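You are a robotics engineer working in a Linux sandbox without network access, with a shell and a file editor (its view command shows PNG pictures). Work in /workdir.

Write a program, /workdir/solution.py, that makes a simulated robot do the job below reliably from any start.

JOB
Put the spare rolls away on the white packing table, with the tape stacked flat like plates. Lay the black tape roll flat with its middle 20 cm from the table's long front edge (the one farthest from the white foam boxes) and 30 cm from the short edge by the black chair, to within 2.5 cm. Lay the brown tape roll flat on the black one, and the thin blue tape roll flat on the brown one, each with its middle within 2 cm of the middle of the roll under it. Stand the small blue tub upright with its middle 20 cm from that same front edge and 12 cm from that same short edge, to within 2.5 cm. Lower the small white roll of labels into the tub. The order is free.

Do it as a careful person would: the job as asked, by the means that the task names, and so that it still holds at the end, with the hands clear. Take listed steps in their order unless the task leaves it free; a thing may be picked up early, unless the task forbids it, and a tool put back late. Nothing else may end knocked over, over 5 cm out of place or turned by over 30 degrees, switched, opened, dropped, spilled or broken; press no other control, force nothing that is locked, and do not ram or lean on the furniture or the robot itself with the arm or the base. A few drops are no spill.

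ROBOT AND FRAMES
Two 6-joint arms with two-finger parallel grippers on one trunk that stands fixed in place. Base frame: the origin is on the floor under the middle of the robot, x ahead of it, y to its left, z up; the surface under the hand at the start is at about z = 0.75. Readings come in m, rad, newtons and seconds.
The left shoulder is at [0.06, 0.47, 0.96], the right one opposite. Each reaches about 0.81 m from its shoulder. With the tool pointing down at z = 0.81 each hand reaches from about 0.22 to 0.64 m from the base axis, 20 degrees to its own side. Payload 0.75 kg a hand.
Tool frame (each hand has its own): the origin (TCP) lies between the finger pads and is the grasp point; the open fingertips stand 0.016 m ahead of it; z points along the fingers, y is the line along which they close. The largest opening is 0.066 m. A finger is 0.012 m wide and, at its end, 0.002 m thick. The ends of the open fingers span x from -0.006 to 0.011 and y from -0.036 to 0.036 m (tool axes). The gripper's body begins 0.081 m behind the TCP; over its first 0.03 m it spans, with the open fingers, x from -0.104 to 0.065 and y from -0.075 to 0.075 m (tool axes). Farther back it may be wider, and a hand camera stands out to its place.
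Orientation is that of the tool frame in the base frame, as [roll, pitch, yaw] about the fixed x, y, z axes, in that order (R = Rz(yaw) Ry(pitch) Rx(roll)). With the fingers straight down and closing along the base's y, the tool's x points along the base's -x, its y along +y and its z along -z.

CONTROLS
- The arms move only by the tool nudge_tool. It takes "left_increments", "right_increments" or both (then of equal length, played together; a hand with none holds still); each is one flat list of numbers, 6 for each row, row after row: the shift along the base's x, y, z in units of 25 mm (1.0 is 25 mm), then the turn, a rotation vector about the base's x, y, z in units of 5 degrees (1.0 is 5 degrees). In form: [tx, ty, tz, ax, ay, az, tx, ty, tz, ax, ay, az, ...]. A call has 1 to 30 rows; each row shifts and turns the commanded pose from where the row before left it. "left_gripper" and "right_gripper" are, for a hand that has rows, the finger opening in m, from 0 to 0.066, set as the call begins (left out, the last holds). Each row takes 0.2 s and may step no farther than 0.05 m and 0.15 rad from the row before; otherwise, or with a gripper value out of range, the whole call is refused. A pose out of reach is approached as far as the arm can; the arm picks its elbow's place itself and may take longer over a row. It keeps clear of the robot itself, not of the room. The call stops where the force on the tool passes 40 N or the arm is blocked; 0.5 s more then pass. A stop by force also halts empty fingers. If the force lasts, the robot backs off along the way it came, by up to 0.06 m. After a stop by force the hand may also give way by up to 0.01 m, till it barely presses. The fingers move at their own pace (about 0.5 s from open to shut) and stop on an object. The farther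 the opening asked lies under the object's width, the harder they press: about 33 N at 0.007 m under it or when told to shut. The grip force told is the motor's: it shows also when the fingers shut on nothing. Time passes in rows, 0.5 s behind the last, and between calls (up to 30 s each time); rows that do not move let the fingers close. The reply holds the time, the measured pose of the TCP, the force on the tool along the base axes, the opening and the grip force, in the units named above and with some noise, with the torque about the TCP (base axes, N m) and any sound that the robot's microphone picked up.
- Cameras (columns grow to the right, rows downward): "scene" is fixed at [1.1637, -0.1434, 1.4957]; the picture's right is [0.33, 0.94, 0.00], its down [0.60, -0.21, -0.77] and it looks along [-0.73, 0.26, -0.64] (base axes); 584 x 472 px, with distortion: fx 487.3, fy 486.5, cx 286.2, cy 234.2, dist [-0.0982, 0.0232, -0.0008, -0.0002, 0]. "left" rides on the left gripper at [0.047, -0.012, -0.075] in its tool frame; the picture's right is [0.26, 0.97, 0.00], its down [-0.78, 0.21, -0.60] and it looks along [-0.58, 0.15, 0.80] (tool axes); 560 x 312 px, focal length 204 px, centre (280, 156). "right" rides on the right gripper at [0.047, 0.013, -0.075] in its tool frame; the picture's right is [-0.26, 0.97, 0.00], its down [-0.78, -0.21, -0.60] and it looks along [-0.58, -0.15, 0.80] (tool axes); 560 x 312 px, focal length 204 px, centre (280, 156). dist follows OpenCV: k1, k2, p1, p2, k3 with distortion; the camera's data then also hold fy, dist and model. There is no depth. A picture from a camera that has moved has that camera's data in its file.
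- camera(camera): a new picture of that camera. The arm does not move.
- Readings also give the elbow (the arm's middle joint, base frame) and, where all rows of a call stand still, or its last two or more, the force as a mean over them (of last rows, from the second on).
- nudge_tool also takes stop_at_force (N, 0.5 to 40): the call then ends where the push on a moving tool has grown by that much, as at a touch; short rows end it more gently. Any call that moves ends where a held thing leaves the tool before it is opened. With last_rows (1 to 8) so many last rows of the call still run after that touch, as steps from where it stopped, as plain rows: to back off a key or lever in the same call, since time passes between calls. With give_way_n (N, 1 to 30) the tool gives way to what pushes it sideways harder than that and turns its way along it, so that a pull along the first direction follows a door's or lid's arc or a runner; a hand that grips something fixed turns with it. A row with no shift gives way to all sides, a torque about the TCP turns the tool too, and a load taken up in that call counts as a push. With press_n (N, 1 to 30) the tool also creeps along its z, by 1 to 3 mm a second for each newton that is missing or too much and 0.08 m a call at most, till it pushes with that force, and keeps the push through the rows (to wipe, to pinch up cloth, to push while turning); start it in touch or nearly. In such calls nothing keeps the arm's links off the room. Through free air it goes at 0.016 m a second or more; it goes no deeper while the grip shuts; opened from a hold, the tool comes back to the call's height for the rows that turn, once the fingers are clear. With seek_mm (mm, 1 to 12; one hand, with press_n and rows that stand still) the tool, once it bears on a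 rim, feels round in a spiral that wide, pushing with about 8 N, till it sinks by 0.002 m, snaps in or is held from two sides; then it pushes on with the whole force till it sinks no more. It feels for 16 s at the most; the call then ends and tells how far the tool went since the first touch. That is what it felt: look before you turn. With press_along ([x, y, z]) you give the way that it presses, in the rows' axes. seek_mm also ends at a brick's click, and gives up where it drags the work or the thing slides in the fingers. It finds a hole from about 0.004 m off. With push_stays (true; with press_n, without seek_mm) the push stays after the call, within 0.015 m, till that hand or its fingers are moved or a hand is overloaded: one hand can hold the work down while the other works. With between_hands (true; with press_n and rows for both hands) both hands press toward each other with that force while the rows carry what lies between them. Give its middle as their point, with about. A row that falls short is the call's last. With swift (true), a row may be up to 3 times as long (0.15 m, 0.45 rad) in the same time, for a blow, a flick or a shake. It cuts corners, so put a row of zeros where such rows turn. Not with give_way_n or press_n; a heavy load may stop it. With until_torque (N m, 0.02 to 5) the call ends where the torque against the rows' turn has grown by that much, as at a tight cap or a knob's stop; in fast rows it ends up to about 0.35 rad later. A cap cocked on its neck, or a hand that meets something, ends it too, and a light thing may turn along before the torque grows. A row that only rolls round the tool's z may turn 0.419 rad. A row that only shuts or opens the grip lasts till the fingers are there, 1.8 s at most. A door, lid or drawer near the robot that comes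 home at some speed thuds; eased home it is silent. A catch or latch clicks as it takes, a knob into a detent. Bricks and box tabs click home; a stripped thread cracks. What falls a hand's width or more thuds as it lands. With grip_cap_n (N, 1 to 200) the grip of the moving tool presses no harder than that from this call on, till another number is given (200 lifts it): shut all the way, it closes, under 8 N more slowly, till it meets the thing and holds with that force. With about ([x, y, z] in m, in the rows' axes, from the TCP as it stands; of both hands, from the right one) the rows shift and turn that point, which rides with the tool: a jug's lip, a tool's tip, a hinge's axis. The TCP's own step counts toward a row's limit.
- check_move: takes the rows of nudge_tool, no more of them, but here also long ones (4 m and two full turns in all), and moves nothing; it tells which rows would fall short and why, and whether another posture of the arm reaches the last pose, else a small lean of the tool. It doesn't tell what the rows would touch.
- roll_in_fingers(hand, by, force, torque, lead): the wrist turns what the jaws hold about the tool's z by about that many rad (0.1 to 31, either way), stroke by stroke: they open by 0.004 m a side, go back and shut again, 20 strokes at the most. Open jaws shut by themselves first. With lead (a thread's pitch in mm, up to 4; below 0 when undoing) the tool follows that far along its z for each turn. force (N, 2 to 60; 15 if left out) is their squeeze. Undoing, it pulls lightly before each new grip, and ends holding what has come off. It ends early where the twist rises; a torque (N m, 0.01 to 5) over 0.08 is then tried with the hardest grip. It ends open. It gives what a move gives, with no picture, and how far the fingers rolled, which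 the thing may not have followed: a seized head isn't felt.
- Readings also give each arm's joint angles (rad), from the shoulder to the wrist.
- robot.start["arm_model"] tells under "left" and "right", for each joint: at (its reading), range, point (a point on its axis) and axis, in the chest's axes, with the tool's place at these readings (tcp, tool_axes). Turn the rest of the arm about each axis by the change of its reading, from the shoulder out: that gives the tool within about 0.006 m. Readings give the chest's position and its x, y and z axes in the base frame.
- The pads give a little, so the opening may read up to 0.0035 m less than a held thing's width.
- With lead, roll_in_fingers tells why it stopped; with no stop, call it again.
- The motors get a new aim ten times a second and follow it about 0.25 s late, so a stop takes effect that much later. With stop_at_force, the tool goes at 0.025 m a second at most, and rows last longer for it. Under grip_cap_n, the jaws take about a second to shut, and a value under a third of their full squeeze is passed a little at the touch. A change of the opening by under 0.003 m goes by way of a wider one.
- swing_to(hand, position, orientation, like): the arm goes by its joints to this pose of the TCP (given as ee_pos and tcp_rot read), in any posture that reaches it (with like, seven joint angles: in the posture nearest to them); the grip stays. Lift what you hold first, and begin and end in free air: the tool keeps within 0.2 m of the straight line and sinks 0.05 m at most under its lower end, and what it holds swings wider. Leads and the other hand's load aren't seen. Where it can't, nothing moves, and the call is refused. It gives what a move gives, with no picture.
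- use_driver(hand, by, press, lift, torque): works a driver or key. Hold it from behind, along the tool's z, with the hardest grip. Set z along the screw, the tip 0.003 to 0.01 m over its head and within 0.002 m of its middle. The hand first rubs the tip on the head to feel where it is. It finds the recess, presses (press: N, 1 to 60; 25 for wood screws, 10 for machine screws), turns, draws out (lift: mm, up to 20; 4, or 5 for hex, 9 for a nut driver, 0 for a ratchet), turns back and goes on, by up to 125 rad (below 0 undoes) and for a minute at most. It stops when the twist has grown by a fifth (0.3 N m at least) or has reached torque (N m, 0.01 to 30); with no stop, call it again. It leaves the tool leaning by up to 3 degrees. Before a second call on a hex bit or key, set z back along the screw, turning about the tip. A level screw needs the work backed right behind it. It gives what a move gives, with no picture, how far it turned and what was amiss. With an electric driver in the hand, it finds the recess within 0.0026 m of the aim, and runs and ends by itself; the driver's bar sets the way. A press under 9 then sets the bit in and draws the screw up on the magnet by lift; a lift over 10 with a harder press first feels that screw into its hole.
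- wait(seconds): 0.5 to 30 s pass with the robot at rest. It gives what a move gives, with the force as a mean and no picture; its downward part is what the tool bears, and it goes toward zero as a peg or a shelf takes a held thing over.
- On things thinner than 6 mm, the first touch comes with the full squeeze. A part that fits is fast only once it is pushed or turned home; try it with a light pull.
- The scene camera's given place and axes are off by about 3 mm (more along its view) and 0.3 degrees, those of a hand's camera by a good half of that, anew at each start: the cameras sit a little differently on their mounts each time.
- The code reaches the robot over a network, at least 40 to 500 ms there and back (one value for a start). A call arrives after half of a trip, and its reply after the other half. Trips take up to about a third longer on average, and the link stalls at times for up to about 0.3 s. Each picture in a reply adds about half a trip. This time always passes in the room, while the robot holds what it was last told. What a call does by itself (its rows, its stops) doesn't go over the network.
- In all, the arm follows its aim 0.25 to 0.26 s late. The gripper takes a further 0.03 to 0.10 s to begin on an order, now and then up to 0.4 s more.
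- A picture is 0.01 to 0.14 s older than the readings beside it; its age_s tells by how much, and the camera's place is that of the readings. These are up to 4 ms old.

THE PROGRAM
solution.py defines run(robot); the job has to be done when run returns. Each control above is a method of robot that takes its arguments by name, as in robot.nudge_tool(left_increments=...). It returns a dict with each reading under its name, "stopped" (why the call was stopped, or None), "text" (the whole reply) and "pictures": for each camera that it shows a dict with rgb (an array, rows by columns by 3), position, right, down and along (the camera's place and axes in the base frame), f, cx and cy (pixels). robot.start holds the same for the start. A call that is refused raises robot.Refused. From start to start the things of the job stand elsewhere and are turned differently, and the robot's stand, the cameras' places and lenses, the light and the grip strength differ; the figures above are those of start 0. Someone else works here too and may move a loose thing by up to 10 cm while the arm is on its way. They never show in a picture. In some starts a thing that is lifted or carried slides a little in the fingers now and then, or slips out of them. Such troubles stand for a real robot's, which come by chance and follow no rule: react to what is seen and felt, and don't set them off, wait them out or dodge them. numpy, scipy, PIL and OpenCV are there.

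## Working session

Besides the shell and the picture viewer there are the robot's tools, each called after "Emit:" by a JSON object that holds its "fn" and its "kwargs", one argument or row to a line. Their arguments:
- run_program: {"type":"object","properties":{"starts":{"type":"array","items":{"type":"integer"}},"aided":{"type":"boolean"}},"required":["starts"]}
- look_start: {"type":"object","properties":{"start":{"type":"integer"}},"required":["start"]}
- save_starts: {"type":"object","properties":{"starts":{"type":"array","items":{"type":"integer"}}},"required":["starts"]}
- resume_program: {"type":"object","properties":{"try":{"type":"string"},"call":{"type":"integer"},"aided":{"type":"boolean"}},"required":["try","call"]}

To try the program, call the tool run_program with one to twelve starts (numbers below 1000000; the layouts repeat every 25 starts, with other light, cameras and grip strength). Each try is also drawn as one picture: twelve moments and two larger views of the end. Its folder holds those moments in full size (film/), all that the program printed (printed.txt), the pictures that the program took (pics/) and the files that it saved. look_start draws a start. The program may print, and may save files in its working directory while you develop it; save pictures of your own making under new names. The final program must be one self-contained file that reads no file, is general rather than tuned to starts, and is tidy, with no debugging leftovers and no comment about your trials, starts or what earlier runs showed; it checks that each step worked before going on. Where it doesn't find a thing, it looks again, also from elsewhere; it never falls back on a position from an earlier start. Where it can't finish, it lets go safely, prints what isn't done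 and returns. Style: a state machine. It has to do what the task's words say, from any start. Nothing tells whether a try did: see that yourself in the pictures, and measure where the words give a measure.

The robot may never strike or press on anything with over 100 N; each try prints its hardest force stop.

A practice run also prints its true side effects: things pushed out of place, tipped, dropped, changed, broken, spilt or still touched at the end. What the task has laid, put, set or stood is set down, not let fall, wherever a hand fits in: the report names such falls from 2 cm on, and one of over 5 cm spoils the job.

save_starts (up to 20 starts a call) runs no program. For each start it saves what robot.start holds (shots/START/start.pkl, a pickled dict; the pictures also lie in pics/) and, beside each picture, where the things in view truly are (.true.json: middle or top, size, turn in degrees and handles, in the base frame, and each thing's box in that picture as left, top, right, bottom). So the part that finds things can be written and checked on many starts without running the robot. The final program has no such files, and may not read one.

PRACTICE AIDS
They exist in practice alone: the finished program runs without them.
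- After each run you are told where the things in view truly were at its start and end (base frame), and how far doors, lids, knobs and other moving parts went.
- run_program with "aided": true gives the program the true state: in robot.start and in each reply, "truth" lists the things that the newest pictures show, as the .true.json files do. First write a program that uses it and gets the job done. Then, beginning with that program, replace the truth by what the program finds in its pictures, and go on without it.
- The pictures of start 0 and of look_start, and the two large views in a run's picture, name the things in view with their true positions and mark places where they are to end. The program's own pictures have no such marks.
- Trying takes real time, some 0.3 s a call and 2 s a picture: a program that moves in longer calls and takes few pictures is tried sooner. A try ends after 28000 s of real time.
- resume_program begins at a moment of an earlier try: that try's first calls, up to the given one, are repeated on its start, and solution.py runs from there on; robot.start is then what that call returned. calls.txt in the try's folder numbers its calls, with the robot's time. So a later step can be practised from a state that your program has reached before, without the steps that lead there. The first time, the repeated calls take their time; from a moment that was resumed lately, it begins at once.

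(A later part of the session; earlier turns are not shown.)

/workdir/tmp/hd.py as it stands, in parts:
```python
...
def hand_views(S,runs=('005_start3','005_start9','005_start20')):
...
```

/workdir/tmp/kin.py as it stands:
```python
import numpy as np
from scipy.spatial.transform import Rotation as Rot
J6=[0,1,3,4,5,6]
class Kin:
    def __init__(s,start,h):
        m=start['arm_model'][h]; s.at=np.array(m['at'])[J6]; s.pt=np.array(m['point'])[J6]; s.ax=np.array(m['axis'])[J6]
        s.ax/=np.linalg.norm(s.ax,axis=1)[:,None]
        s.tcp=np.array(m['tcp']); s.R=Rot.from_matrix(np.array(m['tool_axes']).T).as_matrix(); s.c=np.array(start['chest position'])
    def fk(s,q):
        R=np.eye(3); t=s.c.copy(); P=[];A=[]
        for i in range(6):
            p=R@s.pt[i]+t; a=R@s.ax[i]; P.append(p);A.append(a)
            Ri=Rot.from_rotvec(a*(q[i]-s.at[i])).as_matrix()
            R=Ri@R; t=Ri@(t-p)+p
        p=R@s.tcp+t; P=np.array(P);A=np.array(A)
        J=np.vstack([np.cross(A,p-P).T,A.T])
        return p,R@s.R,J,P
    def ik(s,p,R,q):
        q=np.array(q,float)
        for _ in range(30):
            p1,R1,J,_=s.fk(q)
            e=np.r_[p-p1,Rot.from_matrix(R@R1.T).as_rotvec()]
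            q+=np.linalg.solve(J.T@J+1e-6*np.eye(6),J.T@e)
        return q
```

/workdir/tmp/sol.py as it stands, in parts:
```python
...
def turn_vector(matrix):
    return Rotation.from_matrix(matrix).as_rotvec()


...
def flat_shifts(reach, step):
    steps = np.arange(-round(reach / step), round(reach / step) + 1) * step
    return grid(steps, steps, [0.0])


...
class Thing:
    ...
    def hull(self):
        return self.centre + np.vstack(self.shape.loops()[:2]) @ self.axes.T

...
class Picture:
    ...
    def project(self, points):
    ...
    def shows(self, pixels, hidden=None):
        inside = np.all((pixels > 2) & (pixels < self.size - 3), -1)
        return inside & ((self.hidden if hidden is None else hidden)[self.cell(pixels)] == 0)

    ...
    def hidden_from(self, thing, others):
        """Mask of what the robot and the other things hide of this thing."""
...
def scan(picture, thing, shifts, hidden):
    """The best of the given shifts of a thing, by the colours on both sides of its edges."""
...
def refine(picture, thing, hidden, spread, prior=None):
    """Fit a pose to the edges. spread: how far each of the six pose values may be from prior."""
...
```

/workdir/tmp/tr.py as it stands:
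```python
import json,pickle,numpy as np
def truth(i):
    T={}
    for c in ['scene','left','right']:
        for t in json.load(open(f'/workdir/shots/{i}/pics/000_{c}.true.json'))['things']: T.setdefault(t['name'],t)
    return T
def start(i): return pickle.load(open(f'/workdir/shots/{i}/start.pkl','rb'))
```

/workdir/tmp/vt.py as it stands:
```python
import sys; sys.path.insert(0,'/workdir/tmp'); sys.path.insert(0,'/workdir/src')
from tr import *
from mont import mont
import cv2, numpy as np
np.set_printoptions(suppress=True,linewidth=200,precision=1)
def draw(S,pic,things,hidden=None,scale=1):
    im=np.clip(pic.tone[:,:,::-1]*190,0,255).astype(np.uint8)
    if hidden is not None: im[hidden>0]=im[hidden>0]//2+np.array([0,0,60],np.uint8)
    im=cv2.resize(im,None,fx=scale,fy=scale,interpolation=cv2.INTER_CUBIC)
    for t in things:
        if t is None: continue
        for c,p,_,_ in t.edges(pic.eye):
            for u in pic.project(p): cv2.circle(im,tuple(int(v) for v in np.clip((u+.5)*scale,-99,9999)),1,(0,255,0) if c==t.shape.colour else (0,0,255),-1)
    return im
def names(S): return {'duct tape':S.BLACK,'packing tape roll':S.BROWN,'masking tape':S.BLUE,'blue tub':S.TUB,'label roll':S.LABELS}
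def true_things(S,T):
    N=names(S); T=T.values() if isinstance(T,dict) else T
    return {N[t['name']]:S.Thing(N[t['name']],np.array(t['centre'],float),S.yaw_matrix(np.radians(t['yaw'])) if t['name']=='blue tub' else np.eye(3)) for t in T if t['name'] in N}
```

```bash
cd /workdir/tmp && python -c "
from tr import *
for i in (0,3):
  for k,v in truth(i).items(): print(i,k,{a:b for a,b in v.items() if a not in('name','box')})
s=start(0); print(s.keys()); print(s['arm_model']['left']); print(s['text'])
"; cat ../runs/005_start3/calls.txt | head -20 | cut -c1-300
```

```text
0 duct tape {'centre': [0.32, 0.118, 0.774], 'size': [0.115, 0.115, 0.048], 'yaw': 5.0, 'tilt': 0, 'foot_top_z': [0.75, 0.798]}
0 front packing table strip {'top': [0.365, 0.247, 0.75], 'size': [1.14, 0.23], 'yaw': -90.0}
0 packing tape roll {'centre': [0.292, -0.143, 0.774], 'size': [0.108, 0.105, 0.048], 'yaw': 92.0, 'tilt': 0, 'foot_top_z': [0.75, 0.798]}
0 masking tape {'centre': [0.589, 0.04, 0.762], 'size': [0.112, 0.112, 0.025], 'yaw': -173.0, 'tilt': 0, 'foot_top_z': [0.75, 0.775]}
0 blue tub {'centre': [0.615, -0.132, 0.794], 'size': [0.13, 0.078, 0.088], 'yaw': -90.0, 'tilt': 0, 'foot_top_z': [0.75, 0.838]}
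0 label roll {'centre': [0.311, -0.018, 0.787], 'size': [0.054, 0.054, 0.074], 'yaw': 172.0, 'tilt': 0, 'foot_top_z': [0.75, 0.824]}
0 marker pen {'centre': [0.368, 0.4, 0.759], 'size': [0.135, 0.02, 0.018], 'yaw': -90.0, 'tilt': 0, 'foot_top_z': [0.75, 0.768]}
3 duct tape {'centre': [0.325, 0.25, 0.774], 'size': [0.115, 0.115, 0.048], 'yaw': -90.0, 'tilt': 0, 'foot_top_z': [0.75, 0.798]}
3 front packing table strip {'top': [0.315, 0.397, 0.75], 'size': [1.14, 0.23], 'yaw': -90.0}
3 packing tape roll {'centre': [0.291, -0.066, 0.774], 'size': [0.108, 0.105, 0.048], 'yaw': 162.0, 'tilt': 0, 'foot_top_z': [0.75, 0.798]}
3 masking tape {'centre': [0.534, 0.18, 0.762], 'size': [0.112, 0.112, 0.025], 'yaw': 8.0, 'tilt': 0, 'foot_top_z': [0.75, 0.775]}
3 blue tub {'centre': [0.501, 0.026, 0.794], 'size': [0.13, 0.078, 0.088], 'yaw': -90.0, 'tilt': 0, 'foot_top_z': [0.75, 0.838]}
3 label roll {'centre': [0.272, 0.102, 0.787], 'size': [0.054, 0.054, 0.074], 'yaw': 130.0, 'tilt': 0, 'foot_top_z': [0.75, 0.824]}
3 blue tray {'top': [0.501, 0.026, 0.754], 'size': [0.112, 0.06], 'yaw': -90.0}
dict_keys(['stopped', 'text', 'time_s', 'left_ee_pos', 'left_tcp_rot', 'left_force', 'left_ft_torque', 'left_finger_gap', 'left_grasp_force', 'left_joint angles', 'left_elbow', 'right_ee_pos', 'right_tcp_rot', 'right_force', 'right_ft_torque', 'right_finger_gap', 'right_grasp_force', 'right_joint angles', 'right_elbow', 'chest position', 'chest axes', 'pictures', 'arm_model'])
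{'at': [0.94597, 0.49655, 0.0, 0.98506, 0.00087, 1.67499, 0.94475], 'range': [[-3.05433, 3.05433], [-1.81514, 1.22173], [0.0, 0.0], [0.03491, 3.10669], [-3.05433, 3.05433], [-1.8326, 2.19911], [-3.05433, 3.05433]], 'point': [[0.06, 0.47, -0.0481], [0.06, 0.47, 0.0], [0.06, 0.47, 0.0], [0.1742, 0.3116, 0.2354], [0.2907, 0.15, 0.2532], [0.349, 0.0692, 0.2621], [0.348, 0.0705, 0.1574]], 'axis': [[0.0, 0.0, -1.0], [0.8111, 0.5849, 0.0], [0.0, 0.0, 0.0], [0.8111, 0.5849, 0.0], [-0.5826, 0.8079, -0.0891], [0.8111, 0.5848, -0.0009], [0.0096, -0.0117, 0.9999]], 'slides': [False, False, False, False, False, False, False], 'tcp': [0.3472, 0.0716, 0.0624], 'tool_axes': [[-1.0, 0.0005, 0.0088], [0.0006, 0.9999, 0.0117], [-0.0088, 0.0117, -0.9999]]}
time_s: 0.0
left_ee_pos: [0.3473, 0.0715, 1.0222]
left_tcp_rot: [3.129, -0.008, -3.142]
left_force: [0.0, -0.6, 0.7]
left_ft_torque: [0.03, 0.0, -0.05]
left_finger_gap: 0.0658
left_grasp_force: 0.0
left_joint angles: [0.946, 0.497, 0.0, 0.984, 0.002, 1.676, 0.944]
left_elbow: [0.1734, 0.3102, 1.1941]
right_ee_pos: [0.3115, -0.1687, 1.0789]
right_tcp_rot: [-3.133, -0.007, -3.14]
right_force: [0.4, 0.2, 1.1]
right_ft_torque: [-0.04, 0.0, -0.01]
right_finger_gap: 0.0655
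right_grasp_force: 0.1
right_joint angles: [0.876, 0.124, 0.0, 1.351, 0.0, 1.677, 0.873]
right_elbow: [0.1225, -0.3963, 1.2524]
chest position: [-0.0001, 0.0001, 0.96]
chest axes: [[1.0, -0.0002, 0.0], [0.0002, 1.0, 0.0], [0.0, 0.0, 1.0]]
1 2.5 s nudge_tool
2 6.0 s nudge_tool
3 6.1 s camera
4 6.9 s nudge_tool
5 9.5 s nudge_tool
6 9.6 s camera
7 10.8 s nudge_tool
8 10.9 s camera
9 12.2 s nudge_tool
10 14.0 s nudge_tool
11 14.1 s camera
12 15.5 s nudge_tool
13 15.6 s camera
14 16.6 s nudge_tool
15 17.6 s nudge_tool
16 18.6 s nudge_tool
17 19.6 s nudge_tool
18 20.6 s nudge_tool
19 21.5 s nudge_tool
20 21.6 s camera
```

```bash
cd /workdir/tmp && cat hd.py t2.py t3.py fitj2.py
```

```text
from vt import *
import pickle
from scipy.spatial.transform import Rotation as Rot
def hand_views(S,runs=('005_start3','005_start9','005_start20')):
    for run in runs:
        L=pickle.load(open(f'/workdir/runs/{run}/log.pkl','rb')); TT=true_things(S,L[0][2]['truth'])
        for k,(tag,a,r) in enumerate(L):
            TT=dict(TT); TT.update(true_things(S,r.get('truth',[])))
            if isinstance(a,str) and a!='scene':
                prev=L[k-1][2]; pic=S.Picture(r['pictures'][a])
                p=np.array(prev[a+'_ee_pos']); R=Rot.from_euler('xyz',prev[a+'_tcp_rot']).as_matrix()
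                for f in S.fingers(p,R,prev[a+'_finger_gap']): pic.cover(pic.hidden,f,4)
                yield run,k,a,names(S).get(tag),pic,TT,p,R,prev
from hd import *
import a_vision as S
ims=[];lab=[]
for run,k,h,sh,pic,TT,p,R,prev in hand_views(S):
    if sh is None: continue
    t=TT[sh]; hid=pic.hidden_from(t,TT.values())
    a=S.scan(pic,t,S.flat_shifts(0.04,0.004),hid)
    sp=[.02,.02,.015,.07,.07,0.1 if sh is S.TUB else 0]
    b=S.refine(pic,a,hid,sp); b=S.refine(pic,b,hid,sp,a)
    c=b.moved(S.turn_onto(b.axes[:,2],S.UP),p)
    print(run[4:],k,h[0],sh.name[:6],f'{a.quality:.2f} {b.quality:.2f}',(b.centre-t.centre)*1000,np.degrees(S.turn_vector(b.axes@t.axes.T)),(c.centre-t.centre)*1000)
    ims.append(draw(S,pic,[b],pic.hidden)); lab.append(f'{k} {b.quality:.2f}')
mont([ims[i] for i in (1,3,4,6,7,9,11,13,15,17,19,20)],3,'/workdir/tmp/m.png')
from hd import *
import a_vision as S
from dataclasses import replace
from scipy.optimize import least_squares
views=list(hand_views(S))
def calib(sh,setter,x0):
    data=[]
    for run,k,h,_,pic,TT,p,R,prev in views:
        if _ is None: continue
        t=TT[sh]; hid=pic.hidden_from(t,TT.values())
        if pic.shows(pic.project(t.hull()),hid).mean()<0.8 or np.linalg.norm(t.centre-pic.eye)>0.33: continue
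        a=S.scan(pic,t,S.flat_shifts(0.04,0.004),hid); sp=[.02,.02,.015,.07,.07,0.1 if sh is S.TUB else 0]
        b=S.refine(pic,a,hid,sp); b=S.refine(pic,b,hid,sp,a)
        if b.quality>0.7: data.append([pic,hid,b,a,sp])
    x=np.array(x0)
    def put(x):
        for k,v in setter(x).items(): object.__setattr__(sh,k,v)
        S.Shape.loops.cache_clear()
    for it in range(6):
        H=0;g=0;rs=[]
        for d in data:
            pic,hid,b,a,sp=d; put(x); b=d[2]=S.refine(pic,b,hid,sp,a)
            col,pts,n,off,st,seen=S.measure_edges(pic,b,hid,3); px=pic.project(pts); J=[]
            for i in range(len(x)):
                put(x+1e-7*np.eye(len(x))[i]); p2=S.edge_table(pic,b)[1]
                J.append(np.sum((pic.project(p2)-px)*n,1)/1e-7 if len(p2)==len(pts) else 0*off)
            ways=[np.broadcast_to(a_,pts.shape) for a_ in np.eye(3)]+[np.cross(a_,pts-b.centre) for a_ in np.eye(3)]
            J+= [np.sum((pic.project(pts+1e-6*w)-px)*n,1)/1e-6 for w in ways]
            J=np.array(J).T; w=st*seen/(1+off**2); A=(J.T*w)@J+np.diag(np.r_[np.zeros(len(x)),np.maximum(sp,1e-6)**-2*4]); r=(J.T*w)@off; m=len(x)
            K=A[:m,m:]@np.linalg.inv(A[m:,m:]); H=H+A[:m,:m]-K@A[m:,:m]; g=g+r[:m]-K@r[m:]; rs+=list(off[(st*seen)>0.5])
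        x=x+np.linalg.solve(H,g)
    put(x); print(sh.name,len(data),(x*1000).round(2).tolist(),np.median(np.abs(rs)).round(2),np.mean([d[2].quality for d in data]).round(2))
calib(S.BLACK,lambda x:dict(bore=x[0],core=x[1]),[.038,.0415])
calib(S.BLUE,lambda x:dict(bore=x[0],core=x[1]),[.038,.0415])
calib(S.BROWN,lambda x:dict(bore=x[0],radius=x[1]),[.038,.053])
calib(S.LABELS,lambda x:dict(core=x[0]),[.013])
calib(S.TUB,lambda x:dict(radius=x[0],straight=(.065-x[0],x[3]-x[0]),taper=(x[1],x[2])),[.012,.007,.007,.039])
import sys,pickle; sys.path.insert(0,'/workdir/tmp')
from kin import *
import cv2
np.set_printoptions(suppress=True,linewidth=200,precision=1)
runs=['005_start3','005_start9','005_start20']
down=Rot.from_euler('xyz',[np.pi,0,np.pi])
im=np.full((800,1500,3),255,np.uint8)
for run in runs:
  L=pickle.load(open(f'runs/{run}/log.pkl','rb'))
  st=L[0][2]
  for H in ('left','right'):
    K=Kin(st,H); prev=np.array(st[H+'_joint angles'])[J6]; prevc=prev.copy()
    dR=(Rot.from_euler('xyz',st[H+'_tcp_rot']).inv()*down).as_matrix()
    for k,(tag,a,r) in enumerate(L):
        if isinstance(a,tuple) and a[0]==H:
            h,p,R=a; q=np.array(r[h+'_joint angles'])[J6]
            pf,Rf,J,P=K.fk(q)
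            qc=K.ik(p+[0.002,-0.001,-0.002],R@dR,q); dq=q-prev; prev=q
            reach=np.hypot(*(P[4]-P[1])[:2])
            for j in range(6):
                col=(0,0,255) if dq[j]>0.008 else (255,0,0) if dq[j]<-0.008 else (170,170,170)
                x=int(j%3*500+reach*750); y=int(j//3*400+200-(qc-q)[j]*2500)
                cv2.circle(im,(x,y),3 if abs(dq[j])<0.06 else 6,col,1 if H=='left' else -1)
for j in range(6):
    for v in range(-60,61,20): cv2.line(im,(j%3*500,int(j//3*400+200-v*2.5)),(j%3*500+490,int(j//3*400+200-v*2.5)),(200,200,200) if v else (0,0,0),1)
cv2.imwrite('tmp/m.png',im)
```

```bash
cd /workdir/tmp && cat > t9.py <<'EOF'
from hd import *
import sol as S, pickle
from kin import Kin,J6
from collections import defaultdict
D=defaultdict(list); Ks={}
for run,k,h,sh,pic,TT,p,R,prev in hand_views(S):
    if sh is None: continue
    if (run,h) not in Ks: Ks[run,h]=Kin(pickle.load(open(f'/workdir/runs/{run}/log.pkl','rb'))[0][2],h)
    q=np.array(prev[h+'_joint angles'])[J6]; J=Ks[run,h].fk(q)[2]
    obs=[]
    for s2,t in TT.items():
        hid=pic.hidden_from(t,TT.values())
        if pic.shows(pic.project(t.hull()),hid).mean()<0.7 or np.linalg.norm(t.centre-pic.eye)>0.35: continue
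        a=S.scan(pic,t,S.flat_shifts(0.04,0.004),hid); sp=[.02,.02,.015,.07,.07,0.1 if s2 is S.TUB else 0]
        b=S.refine(pic,a,hid,sp); b=S.refine(pic,b,hid,sp,a)
        if b.quality>0.7: obs.append((s2.name,t.centre,t.centre-b.centre,S.turn_vector(t.axes@b.axes.T)))
    D[run,h].append((k,p,J,q,obs))
pickle.dump(D,open('cal.pkl','wb'))
EOF
python t9.py; cat > t10.py <<'EOF'
import pickle,numpy as np
np.set_printoptions(suppress=True,linewidth=200,precision=1)
D=pickle.load(open('cal.pkl','rb'))
def cr(v): return np.array([[0,-v[2],v[1]],[v[2],0,-v[0]],[-v[1],v[0],0]])
for key,V in D.items():
    A=[];b=[];w=[];tags=[]
    for k,p,J,q,obs in V:
        for n,c,dp,dr in obs:
            A.append(np.vstack([J[:3]-cr(c-p)@J[3:],J[3:]])); b.append(np.r_[dp,dr]); w.append([1/.002]*3+[1/.025,1/.025,1/.025 if n=='blue tub' else 0]); tags.append((k,n[:6],p))
    A=np.array(A);b=np.array(b);w=np.array(w)
    x=np.linalg.lstsq(np.vstack([(A*w[...,None]).reshape(-1,6),np.eye(6)/.06]),np.r_[(b*w).ravel(),np.zeros(6)],rcond=None)[0]
    print(key,np.degrees(x))
    for a,bb,t in zip(A,b,tags):
        r=bb-a@x; print('  ',t[0],f'{t[1]:6}',(t[2]*100).round(0),bb[:3]*1000,np.degrees(bb[3:]),'  res',r[:3]*1000,np.degrees(r[3:]))
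EOF
python t10.py | cut -c1-170 | awk 'NR<75'
```

```text
('005_start3', 'left') [-0.5  0.1 -0.4  0.7  1.5  0.3]
   6 black  [30. 27. 93.] [-4.4  3.   1.5] [0.3 1.7 0. ]   res [ 0.4 -0.4  0.8] [-0.   0.4 -1.1]
   8 black  [31. 25. 89.] [-3.2  2.9  1.5] [0.2 1.6 0. ]   res [ 0.5 -0.3  0.5] [-0.1  0.4 -1.2]
   8 blue t [31. 25. 89.] [-4.3  8.3 -4.3] [ 0.5  2.1 -0. ]   res [-1.8  0.5 -0.3] [ 0.2  0.9 -1.2]
   11 roll o [26. 13. 96.] [-2.2  6.1  0.5] [ 0.5  0.5 -0. ]   res [ 1.1  0.7 -0.2] [-0.2 -0.7 -1. ]
   13 brown  [28. 11. 89.] [ 1.6  6.2 -1.5] [ 1.3  1.2 -0. ]   res [ 0.6  1.5 -0.5] [ 0.6  0.1 -1.1]
   13 blue t [28. 11. 89.] [-4.7 10.  -3.8] [1.  1.7 0. ]   res [-0.5  0.3 -0.8] [ 0.3  0.6 -1.1]
   13 roll o [28. 11. 89.] [-0.9  4.8  1.2] [ 1.   0.9 -0. ]   res [ 1.2  0.5 -0.1] [ 0.3 -0.3 -1.1]
   20 brown  [29.  7. 90.] [ 0.5  6.4 -0.8] [ 1.5  1.1 -0. ]   res [ 0.4  1.4 -0.2] [ 0.8 -0.  -1.1]
   20 roll o [29.  7. 90.] [-1.5  5.   1.3] [ 1.   0.8 -0. ]   res [ 1.2  0.5 -0.6] [ 0.3 -0.4 -1.1]
   23 brown  [27. -1. 92.] [-0.4  6.7 -2.4] [1.  1.2 0. ]   res [ 0.2  0.4 -1.6] [ 0.2  0.1 -1.1]
   25 brown  [30. -5. 88.] [-0.7  6.7 -0.7] [1.3 1.4 0. ]   res [ 0.2  1.4 -1.2] [ 0.6  0.2 -0.9]
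   28 blue t [48.  8. 96.] [-5.6  5.6  2.8] [0.9 2.3 0.8]   res [-1.4  0.3  3. ] [0.6 0.9 0. ]
   30 blue t [48.  5. 90.] [ 3.2 -0.3 -0.1] [1.2 0.7 0.9]   res [ 5.1 -5.6  1.2] [ 1.  -0.7  0. ]
   37 blue t [48.  5. 90.] [-4.2  7.7 -1.3] [0.2 1.5 0.8]   res [-2.8  1.9  1.2] [-0.1  0.1 -0. ]
   40 blue t [50. 19. 90.] [-4.5  2.4 -0.2] [0.  1.8 0. ]   res [ 0.2 -2.1 -0.6] [-0.   0.4 -1. ]
   42 blue t [53. 18. 88.] [-4.3  1.8  0.4] [-0.2  1.6 -0. ]   res [ 0.2 -2.4 -0.5] [-0.2  0.3 -0.9]
('005_start3', 'right') [-1.6  0.3 -0.5  2.2  1.9  1.8]
   55 roll o [26.  5. 95.] [  0.9 -10.7  -1.6] [-0.9  2.1  0. ]   res [ 0.3 -0.7  0.6] [-0.1 -0.8  3.5]
   57 roll o [27.  8. 89.] [  3.7 -10.6  -1.5] [-1.1  3.  -0. ]   res [ 1.  -1.1  0.5] [-0.4  0.2  3.7]
   64 roll o [28. 10. 89.] [ 2.7 -9.4 -0.7] [-1.   2.9  0. ]   res [ 1.1 -0.2  0.6] [-0.3  0.1  3.4]
   67 brown  [ 28. -10.  92.] [-1.5 -8.9 -1. ] [-1.1  3.2 -0. ]   res [ 0.8 -1.1 -0.7] [-0.7  0.6  4.1]
   69 brown  [28. -7. 88.] [-0.8 -9.6 -1.4] [-0.9  3.3 -0. ]   res [ 1.1 -1.3 -1. ] [-0.3  0.7  4.2]
   72 blue t [47. -4. 94.] [ -5.1 -10.   -5.4] [ 1.3  4.  -3.2]   res [-0.6  3.1  1.3] [0.7 0.7 0. ]
   74 blue t [47.  0. 90.] [ -1.4 -15.8 -10.1] [ 0.9  4.9 -4.5]   res [-0.   1.3 -0.5] [ 0.2  1.7 -0.6]
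   81 blue t [45.  0. 89.] [ -1.2 -17.8 -11. ] [ 1.   4.9 -4.6]   res [-0.4  0.9 -0.8] [ 0.5  1.8 -0.5]
('005_start9', 'left') [ 1.2  0.  -0.  -4.1 -0.2 -0.2]
   6 black  [25. 33. 94.] [10.5 13.8 -1.3] [ 3.1 -1.9 -0. ]   res [ 0.3  0.6 -0.3] [0.2 0.4 3.1]
   8 black  [26. 30. 89.] [9.6 8.9 0.6] [ 2.6 -2.   0. ]   res [0.1 0.6 0.2] [0.3 0.4 3.8]
   11 black  [21. 20. 96.] [23.5  6.2  6.8] [ 2.2 -3.   0. ]   res [0.9 1.4 0.5] [0.6 0.5 2.9]
   11 roll o [21. 20. 96.] [14.8  7.3 -0. ] [ 0.9 -1.   0. ]   res [-0.2  0.7  0.1] [-0.7  2.5  2.9]
   13 roll o [21. 17. 90.] [11.3  4.4 -0.5] [ 1.3 -1.2 -0. ]   res [ 0.4  0.5 -0.8] [-0.1  2.   3.6]
   20 roll o [22. 16. 90.] [12.   4.6 -0.5] [ 1.  -0.9 -0. ]   res [ 0.2  0.4 -0.7] [-0.4  2.4  3.5]
   23 brown  [23.  1. 93.] [14.5  3.6 -0.4] [ 1.7 -3.5 -0. ]   res [ 1.5  0.6 -1. ] [0.6 0.3 2.3]
   25 brown  [24. -3. 88.] [12.4  2.3 -0.3] [ 1.5 -3.8  0. ]   res [ 1.8  0.6 -1.3] [0.4 0.  2.4]
   28 blue t [51. 12. 95.] [5.6 5.3 2. ] [ 3.5 -2.  -2. ]   res [-0.9 -0.8  1.5] [0.4 0.7 0.1]
   30 blue t [55.  9. 90.] [5.  3.  1.2] [ 3.3 -1.4 -1.6]   res [ 0.2 -1.7  1.3] [0.2 1.3 0.3]
   37 blue t [53.  8. 89.] [5.5 1.5 2.2] [ 2.8 -2.3 -2.1]   res [ 0.5 -1.8  0.6] [-0.3  0.5 -0. ]
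   40 blue t [50. 23. 88.] [7.5 6.7 0.9] [ 3.4 -1.7  0. ]   res [ 0.7 -1.3 -0.3] [0.  0.4 2.6]
   42 blue t [53. 22. 88.] [7.4 8.4 0.6] [ 3.4 -1.6  0. ]   res [ 0.6 -0.7  0.1] [0.  0.4 2.3]
('005_start9', 'right') [ 0.4  0.2  0.1 -1.8  0.   2.8]
   55 roll o [18. 10. 94.] [ 5.5 -3.3 -0.2] [-0.4 -0.5 -0. ]   res [-0.7 -1.   0.7] [-0.3  0.4  2. ]
   57 roll o [22. 13. 89.] [ 3.7 -1.4 -1.9] [-0.6 -0.7 -0. ]   res [-0.2 -0.2  0.1] [-0.3  0.2  2. ]
   64 roll o [22. 15. 91.] [ 4.  -1.1 -1.9] [-0.5 -0.6  0. ]   res [-0.2  0.3  0. ] [-0.2  0.3  2.3]
   67 brown  [25. -5. 92.] [ 8.1 -4.6 -2.7] [-1.1 -1.7  0. ]   res [ 0.6  0.3 -0.2] [-0.  -0.2  1.9]
   69 brown  [26. -3. 89.] [ 6.3 -3.7 -3.1] [-0.8 -1.8 -0. ]   res [ 0.8  0.1 -0.7] [ 0.3 -0.3  1.8]
('005_start20', 'left') [-0.8 -0.5  0.3  2.6  0.3 -1. ]
   6 black  [23. 17. 94.] [-10.2  -3.5   1.9] [-1.9  1.8 -0. ]   res [-0.5 -0.6  0.6] [-0.7 -0.2 -0.9]
   6 roll o [23. 17. 94.] [-6.3 -3.4  6.1] [-1.6  1.5  0. ]   res [ 0.5 -0.9  1.6] [-0.4 -0.6 -0.9]
   8 black  [25. 15. 89.] [-7.9 -1.3  2. ] [-1.8  1.9  0. ]   res [-0.4  0.5  0.4] [-0.7 -0.1 -1.1]
   8 roll o [25. 15. 89.] [-3.2 -1.2  6.3] [-1.7  1.5  0. ]   res [0.6 0.2 1.6] [-0.6 -0.5 -1.1]
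   11 brown  [25.  1. 96.] [-11.1  -2.8   5.4] [-1.1  2.2  0. ]   res [-0.9 -0.6  0.7] [-0.1 -0.2 -0.1]
   11 roll o [25.  1. 96.] [-10.   -1.4   3.5] [-0.5  0.8 -0. ]   res [-0.1  0.5  0.6] [ 0.5 -1.6 -0.1]
   13 roll o [28.  0. 90.] [-7.3 -0.3  3.6] [-0.5  1.8 -0. ]   res [-0.6  1.1 -0.4] [ 0.6 -0.5 -0.4]
   20 roll o [27.  1. 89.] [-6.3 -0.4  3.2] [-0.5  1.4 -0. ]   res [-0.1  0.7 -0.5] [ 0.6 -0.9 -0.5]
   23 brown  [24. -8. 91.] [-5.3  1.6  0.2] [-0.9  2.1 -0. ]   res [-0.5  0.  -0.9] [-0.4 -0.  -0.5]
   25 brown  [ 28. -11.  89.] [-4.4  0.2  4.9] [-1.7  2.2  0. ]   res [-0.4  1.4 -0.7] [-0.6  0.1 -0.1]
   28 blue t [51. 14. 90.] [-3.9 -4.3  5.2] [-2.7  1.1 -0. ]   res [ 0.5  0.6 -0.6] [-0.6 -0.3 -0.2]
   30 blue t [52.  9. 89.] [-4.8 -3.   1.6] [-2.3  1.2 -0. ]   res [ 0.2  0.5 -1.5] [-0.4 -0.4 -0.1]
('005_start20', 'right') [-0.5 -0.8  0.2  1.8  1.2  1.5]
   43 black  [26.  7. 91.] [-3.8 -4.6  5.7] [1.2 1.8 0. ]   res [-0.7 -0.7  0.4] [ 1.  -0.4  2.4]
   45 black  [25. 12. 88.] [-2.9 -5.3  6.3] [ 1.2  2.  -0. ]   res [ 1.6 -1.7  0. ] [ 1.1 -0.3  2. ]
   48 roll o [27. -4. 94.] [-6.2 -1.9  7.3] [0.8 0.6 0. ]   res [0.9 0.9 1.3] [ 0.6 -1.2  2.3]
   50 roll o [28. -2. 89.] [-5.4 -2.7  6. ] [0.3 1.1 0. ]   res [ 0.4 -0.4 -0.4] [ 0.  -0.7  2.5]
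   57 roll o [30. -1. 91.] [-6.2 -1.9  6.7] [ 0.3  1.1 -0. ]   res [ 0.5 -0.4 -0.4] [-0.  -0.7  2.3]
   60 brown  [ 28. -17.  93.] [-5.6 -0.7  5.7] [ 1.2  1.6 -0. ]   res [1.8 0.6 1. ] [ 0.7 -0.1  2.7]
   60 roll o [ 28. -17.  93.] [-0.7 -0.8  9.5] [ 1.1  0.9 -0. ]   res [0.3 0.1 3.4] [ 0.7 -0.7  2.7]
   62 brown  [ 29. -15.  89.] [-6.1 -0.6  4.9] [ 1.3  1.3 -0. ]   res [ 0.3  0.5 -0.1] [ 0.9 -0.3  2.8]
   65 blue t [54. -9. 93.] [-9.7 -3.1  1.3] [ 1.4  2.2 -2. ]   res [-3.6  2.  -0.2] [-0.1  0.6  0.5]
   67 blue t [60. -9. 90.] [-7.1 -3.6  2.8] [ 1.3  1.3 -2.6]   res [-2.2 -1.6 -1.7] [-0.4 -0.5 -0.4]
   74 blue t [ 59. -10.  89.] [-5.4 -3.5  2.7] [ 2.   1.5 -1.9]   res [-1.3 -1.  -1.9] [ 0.3 -0.3  0.4]
```

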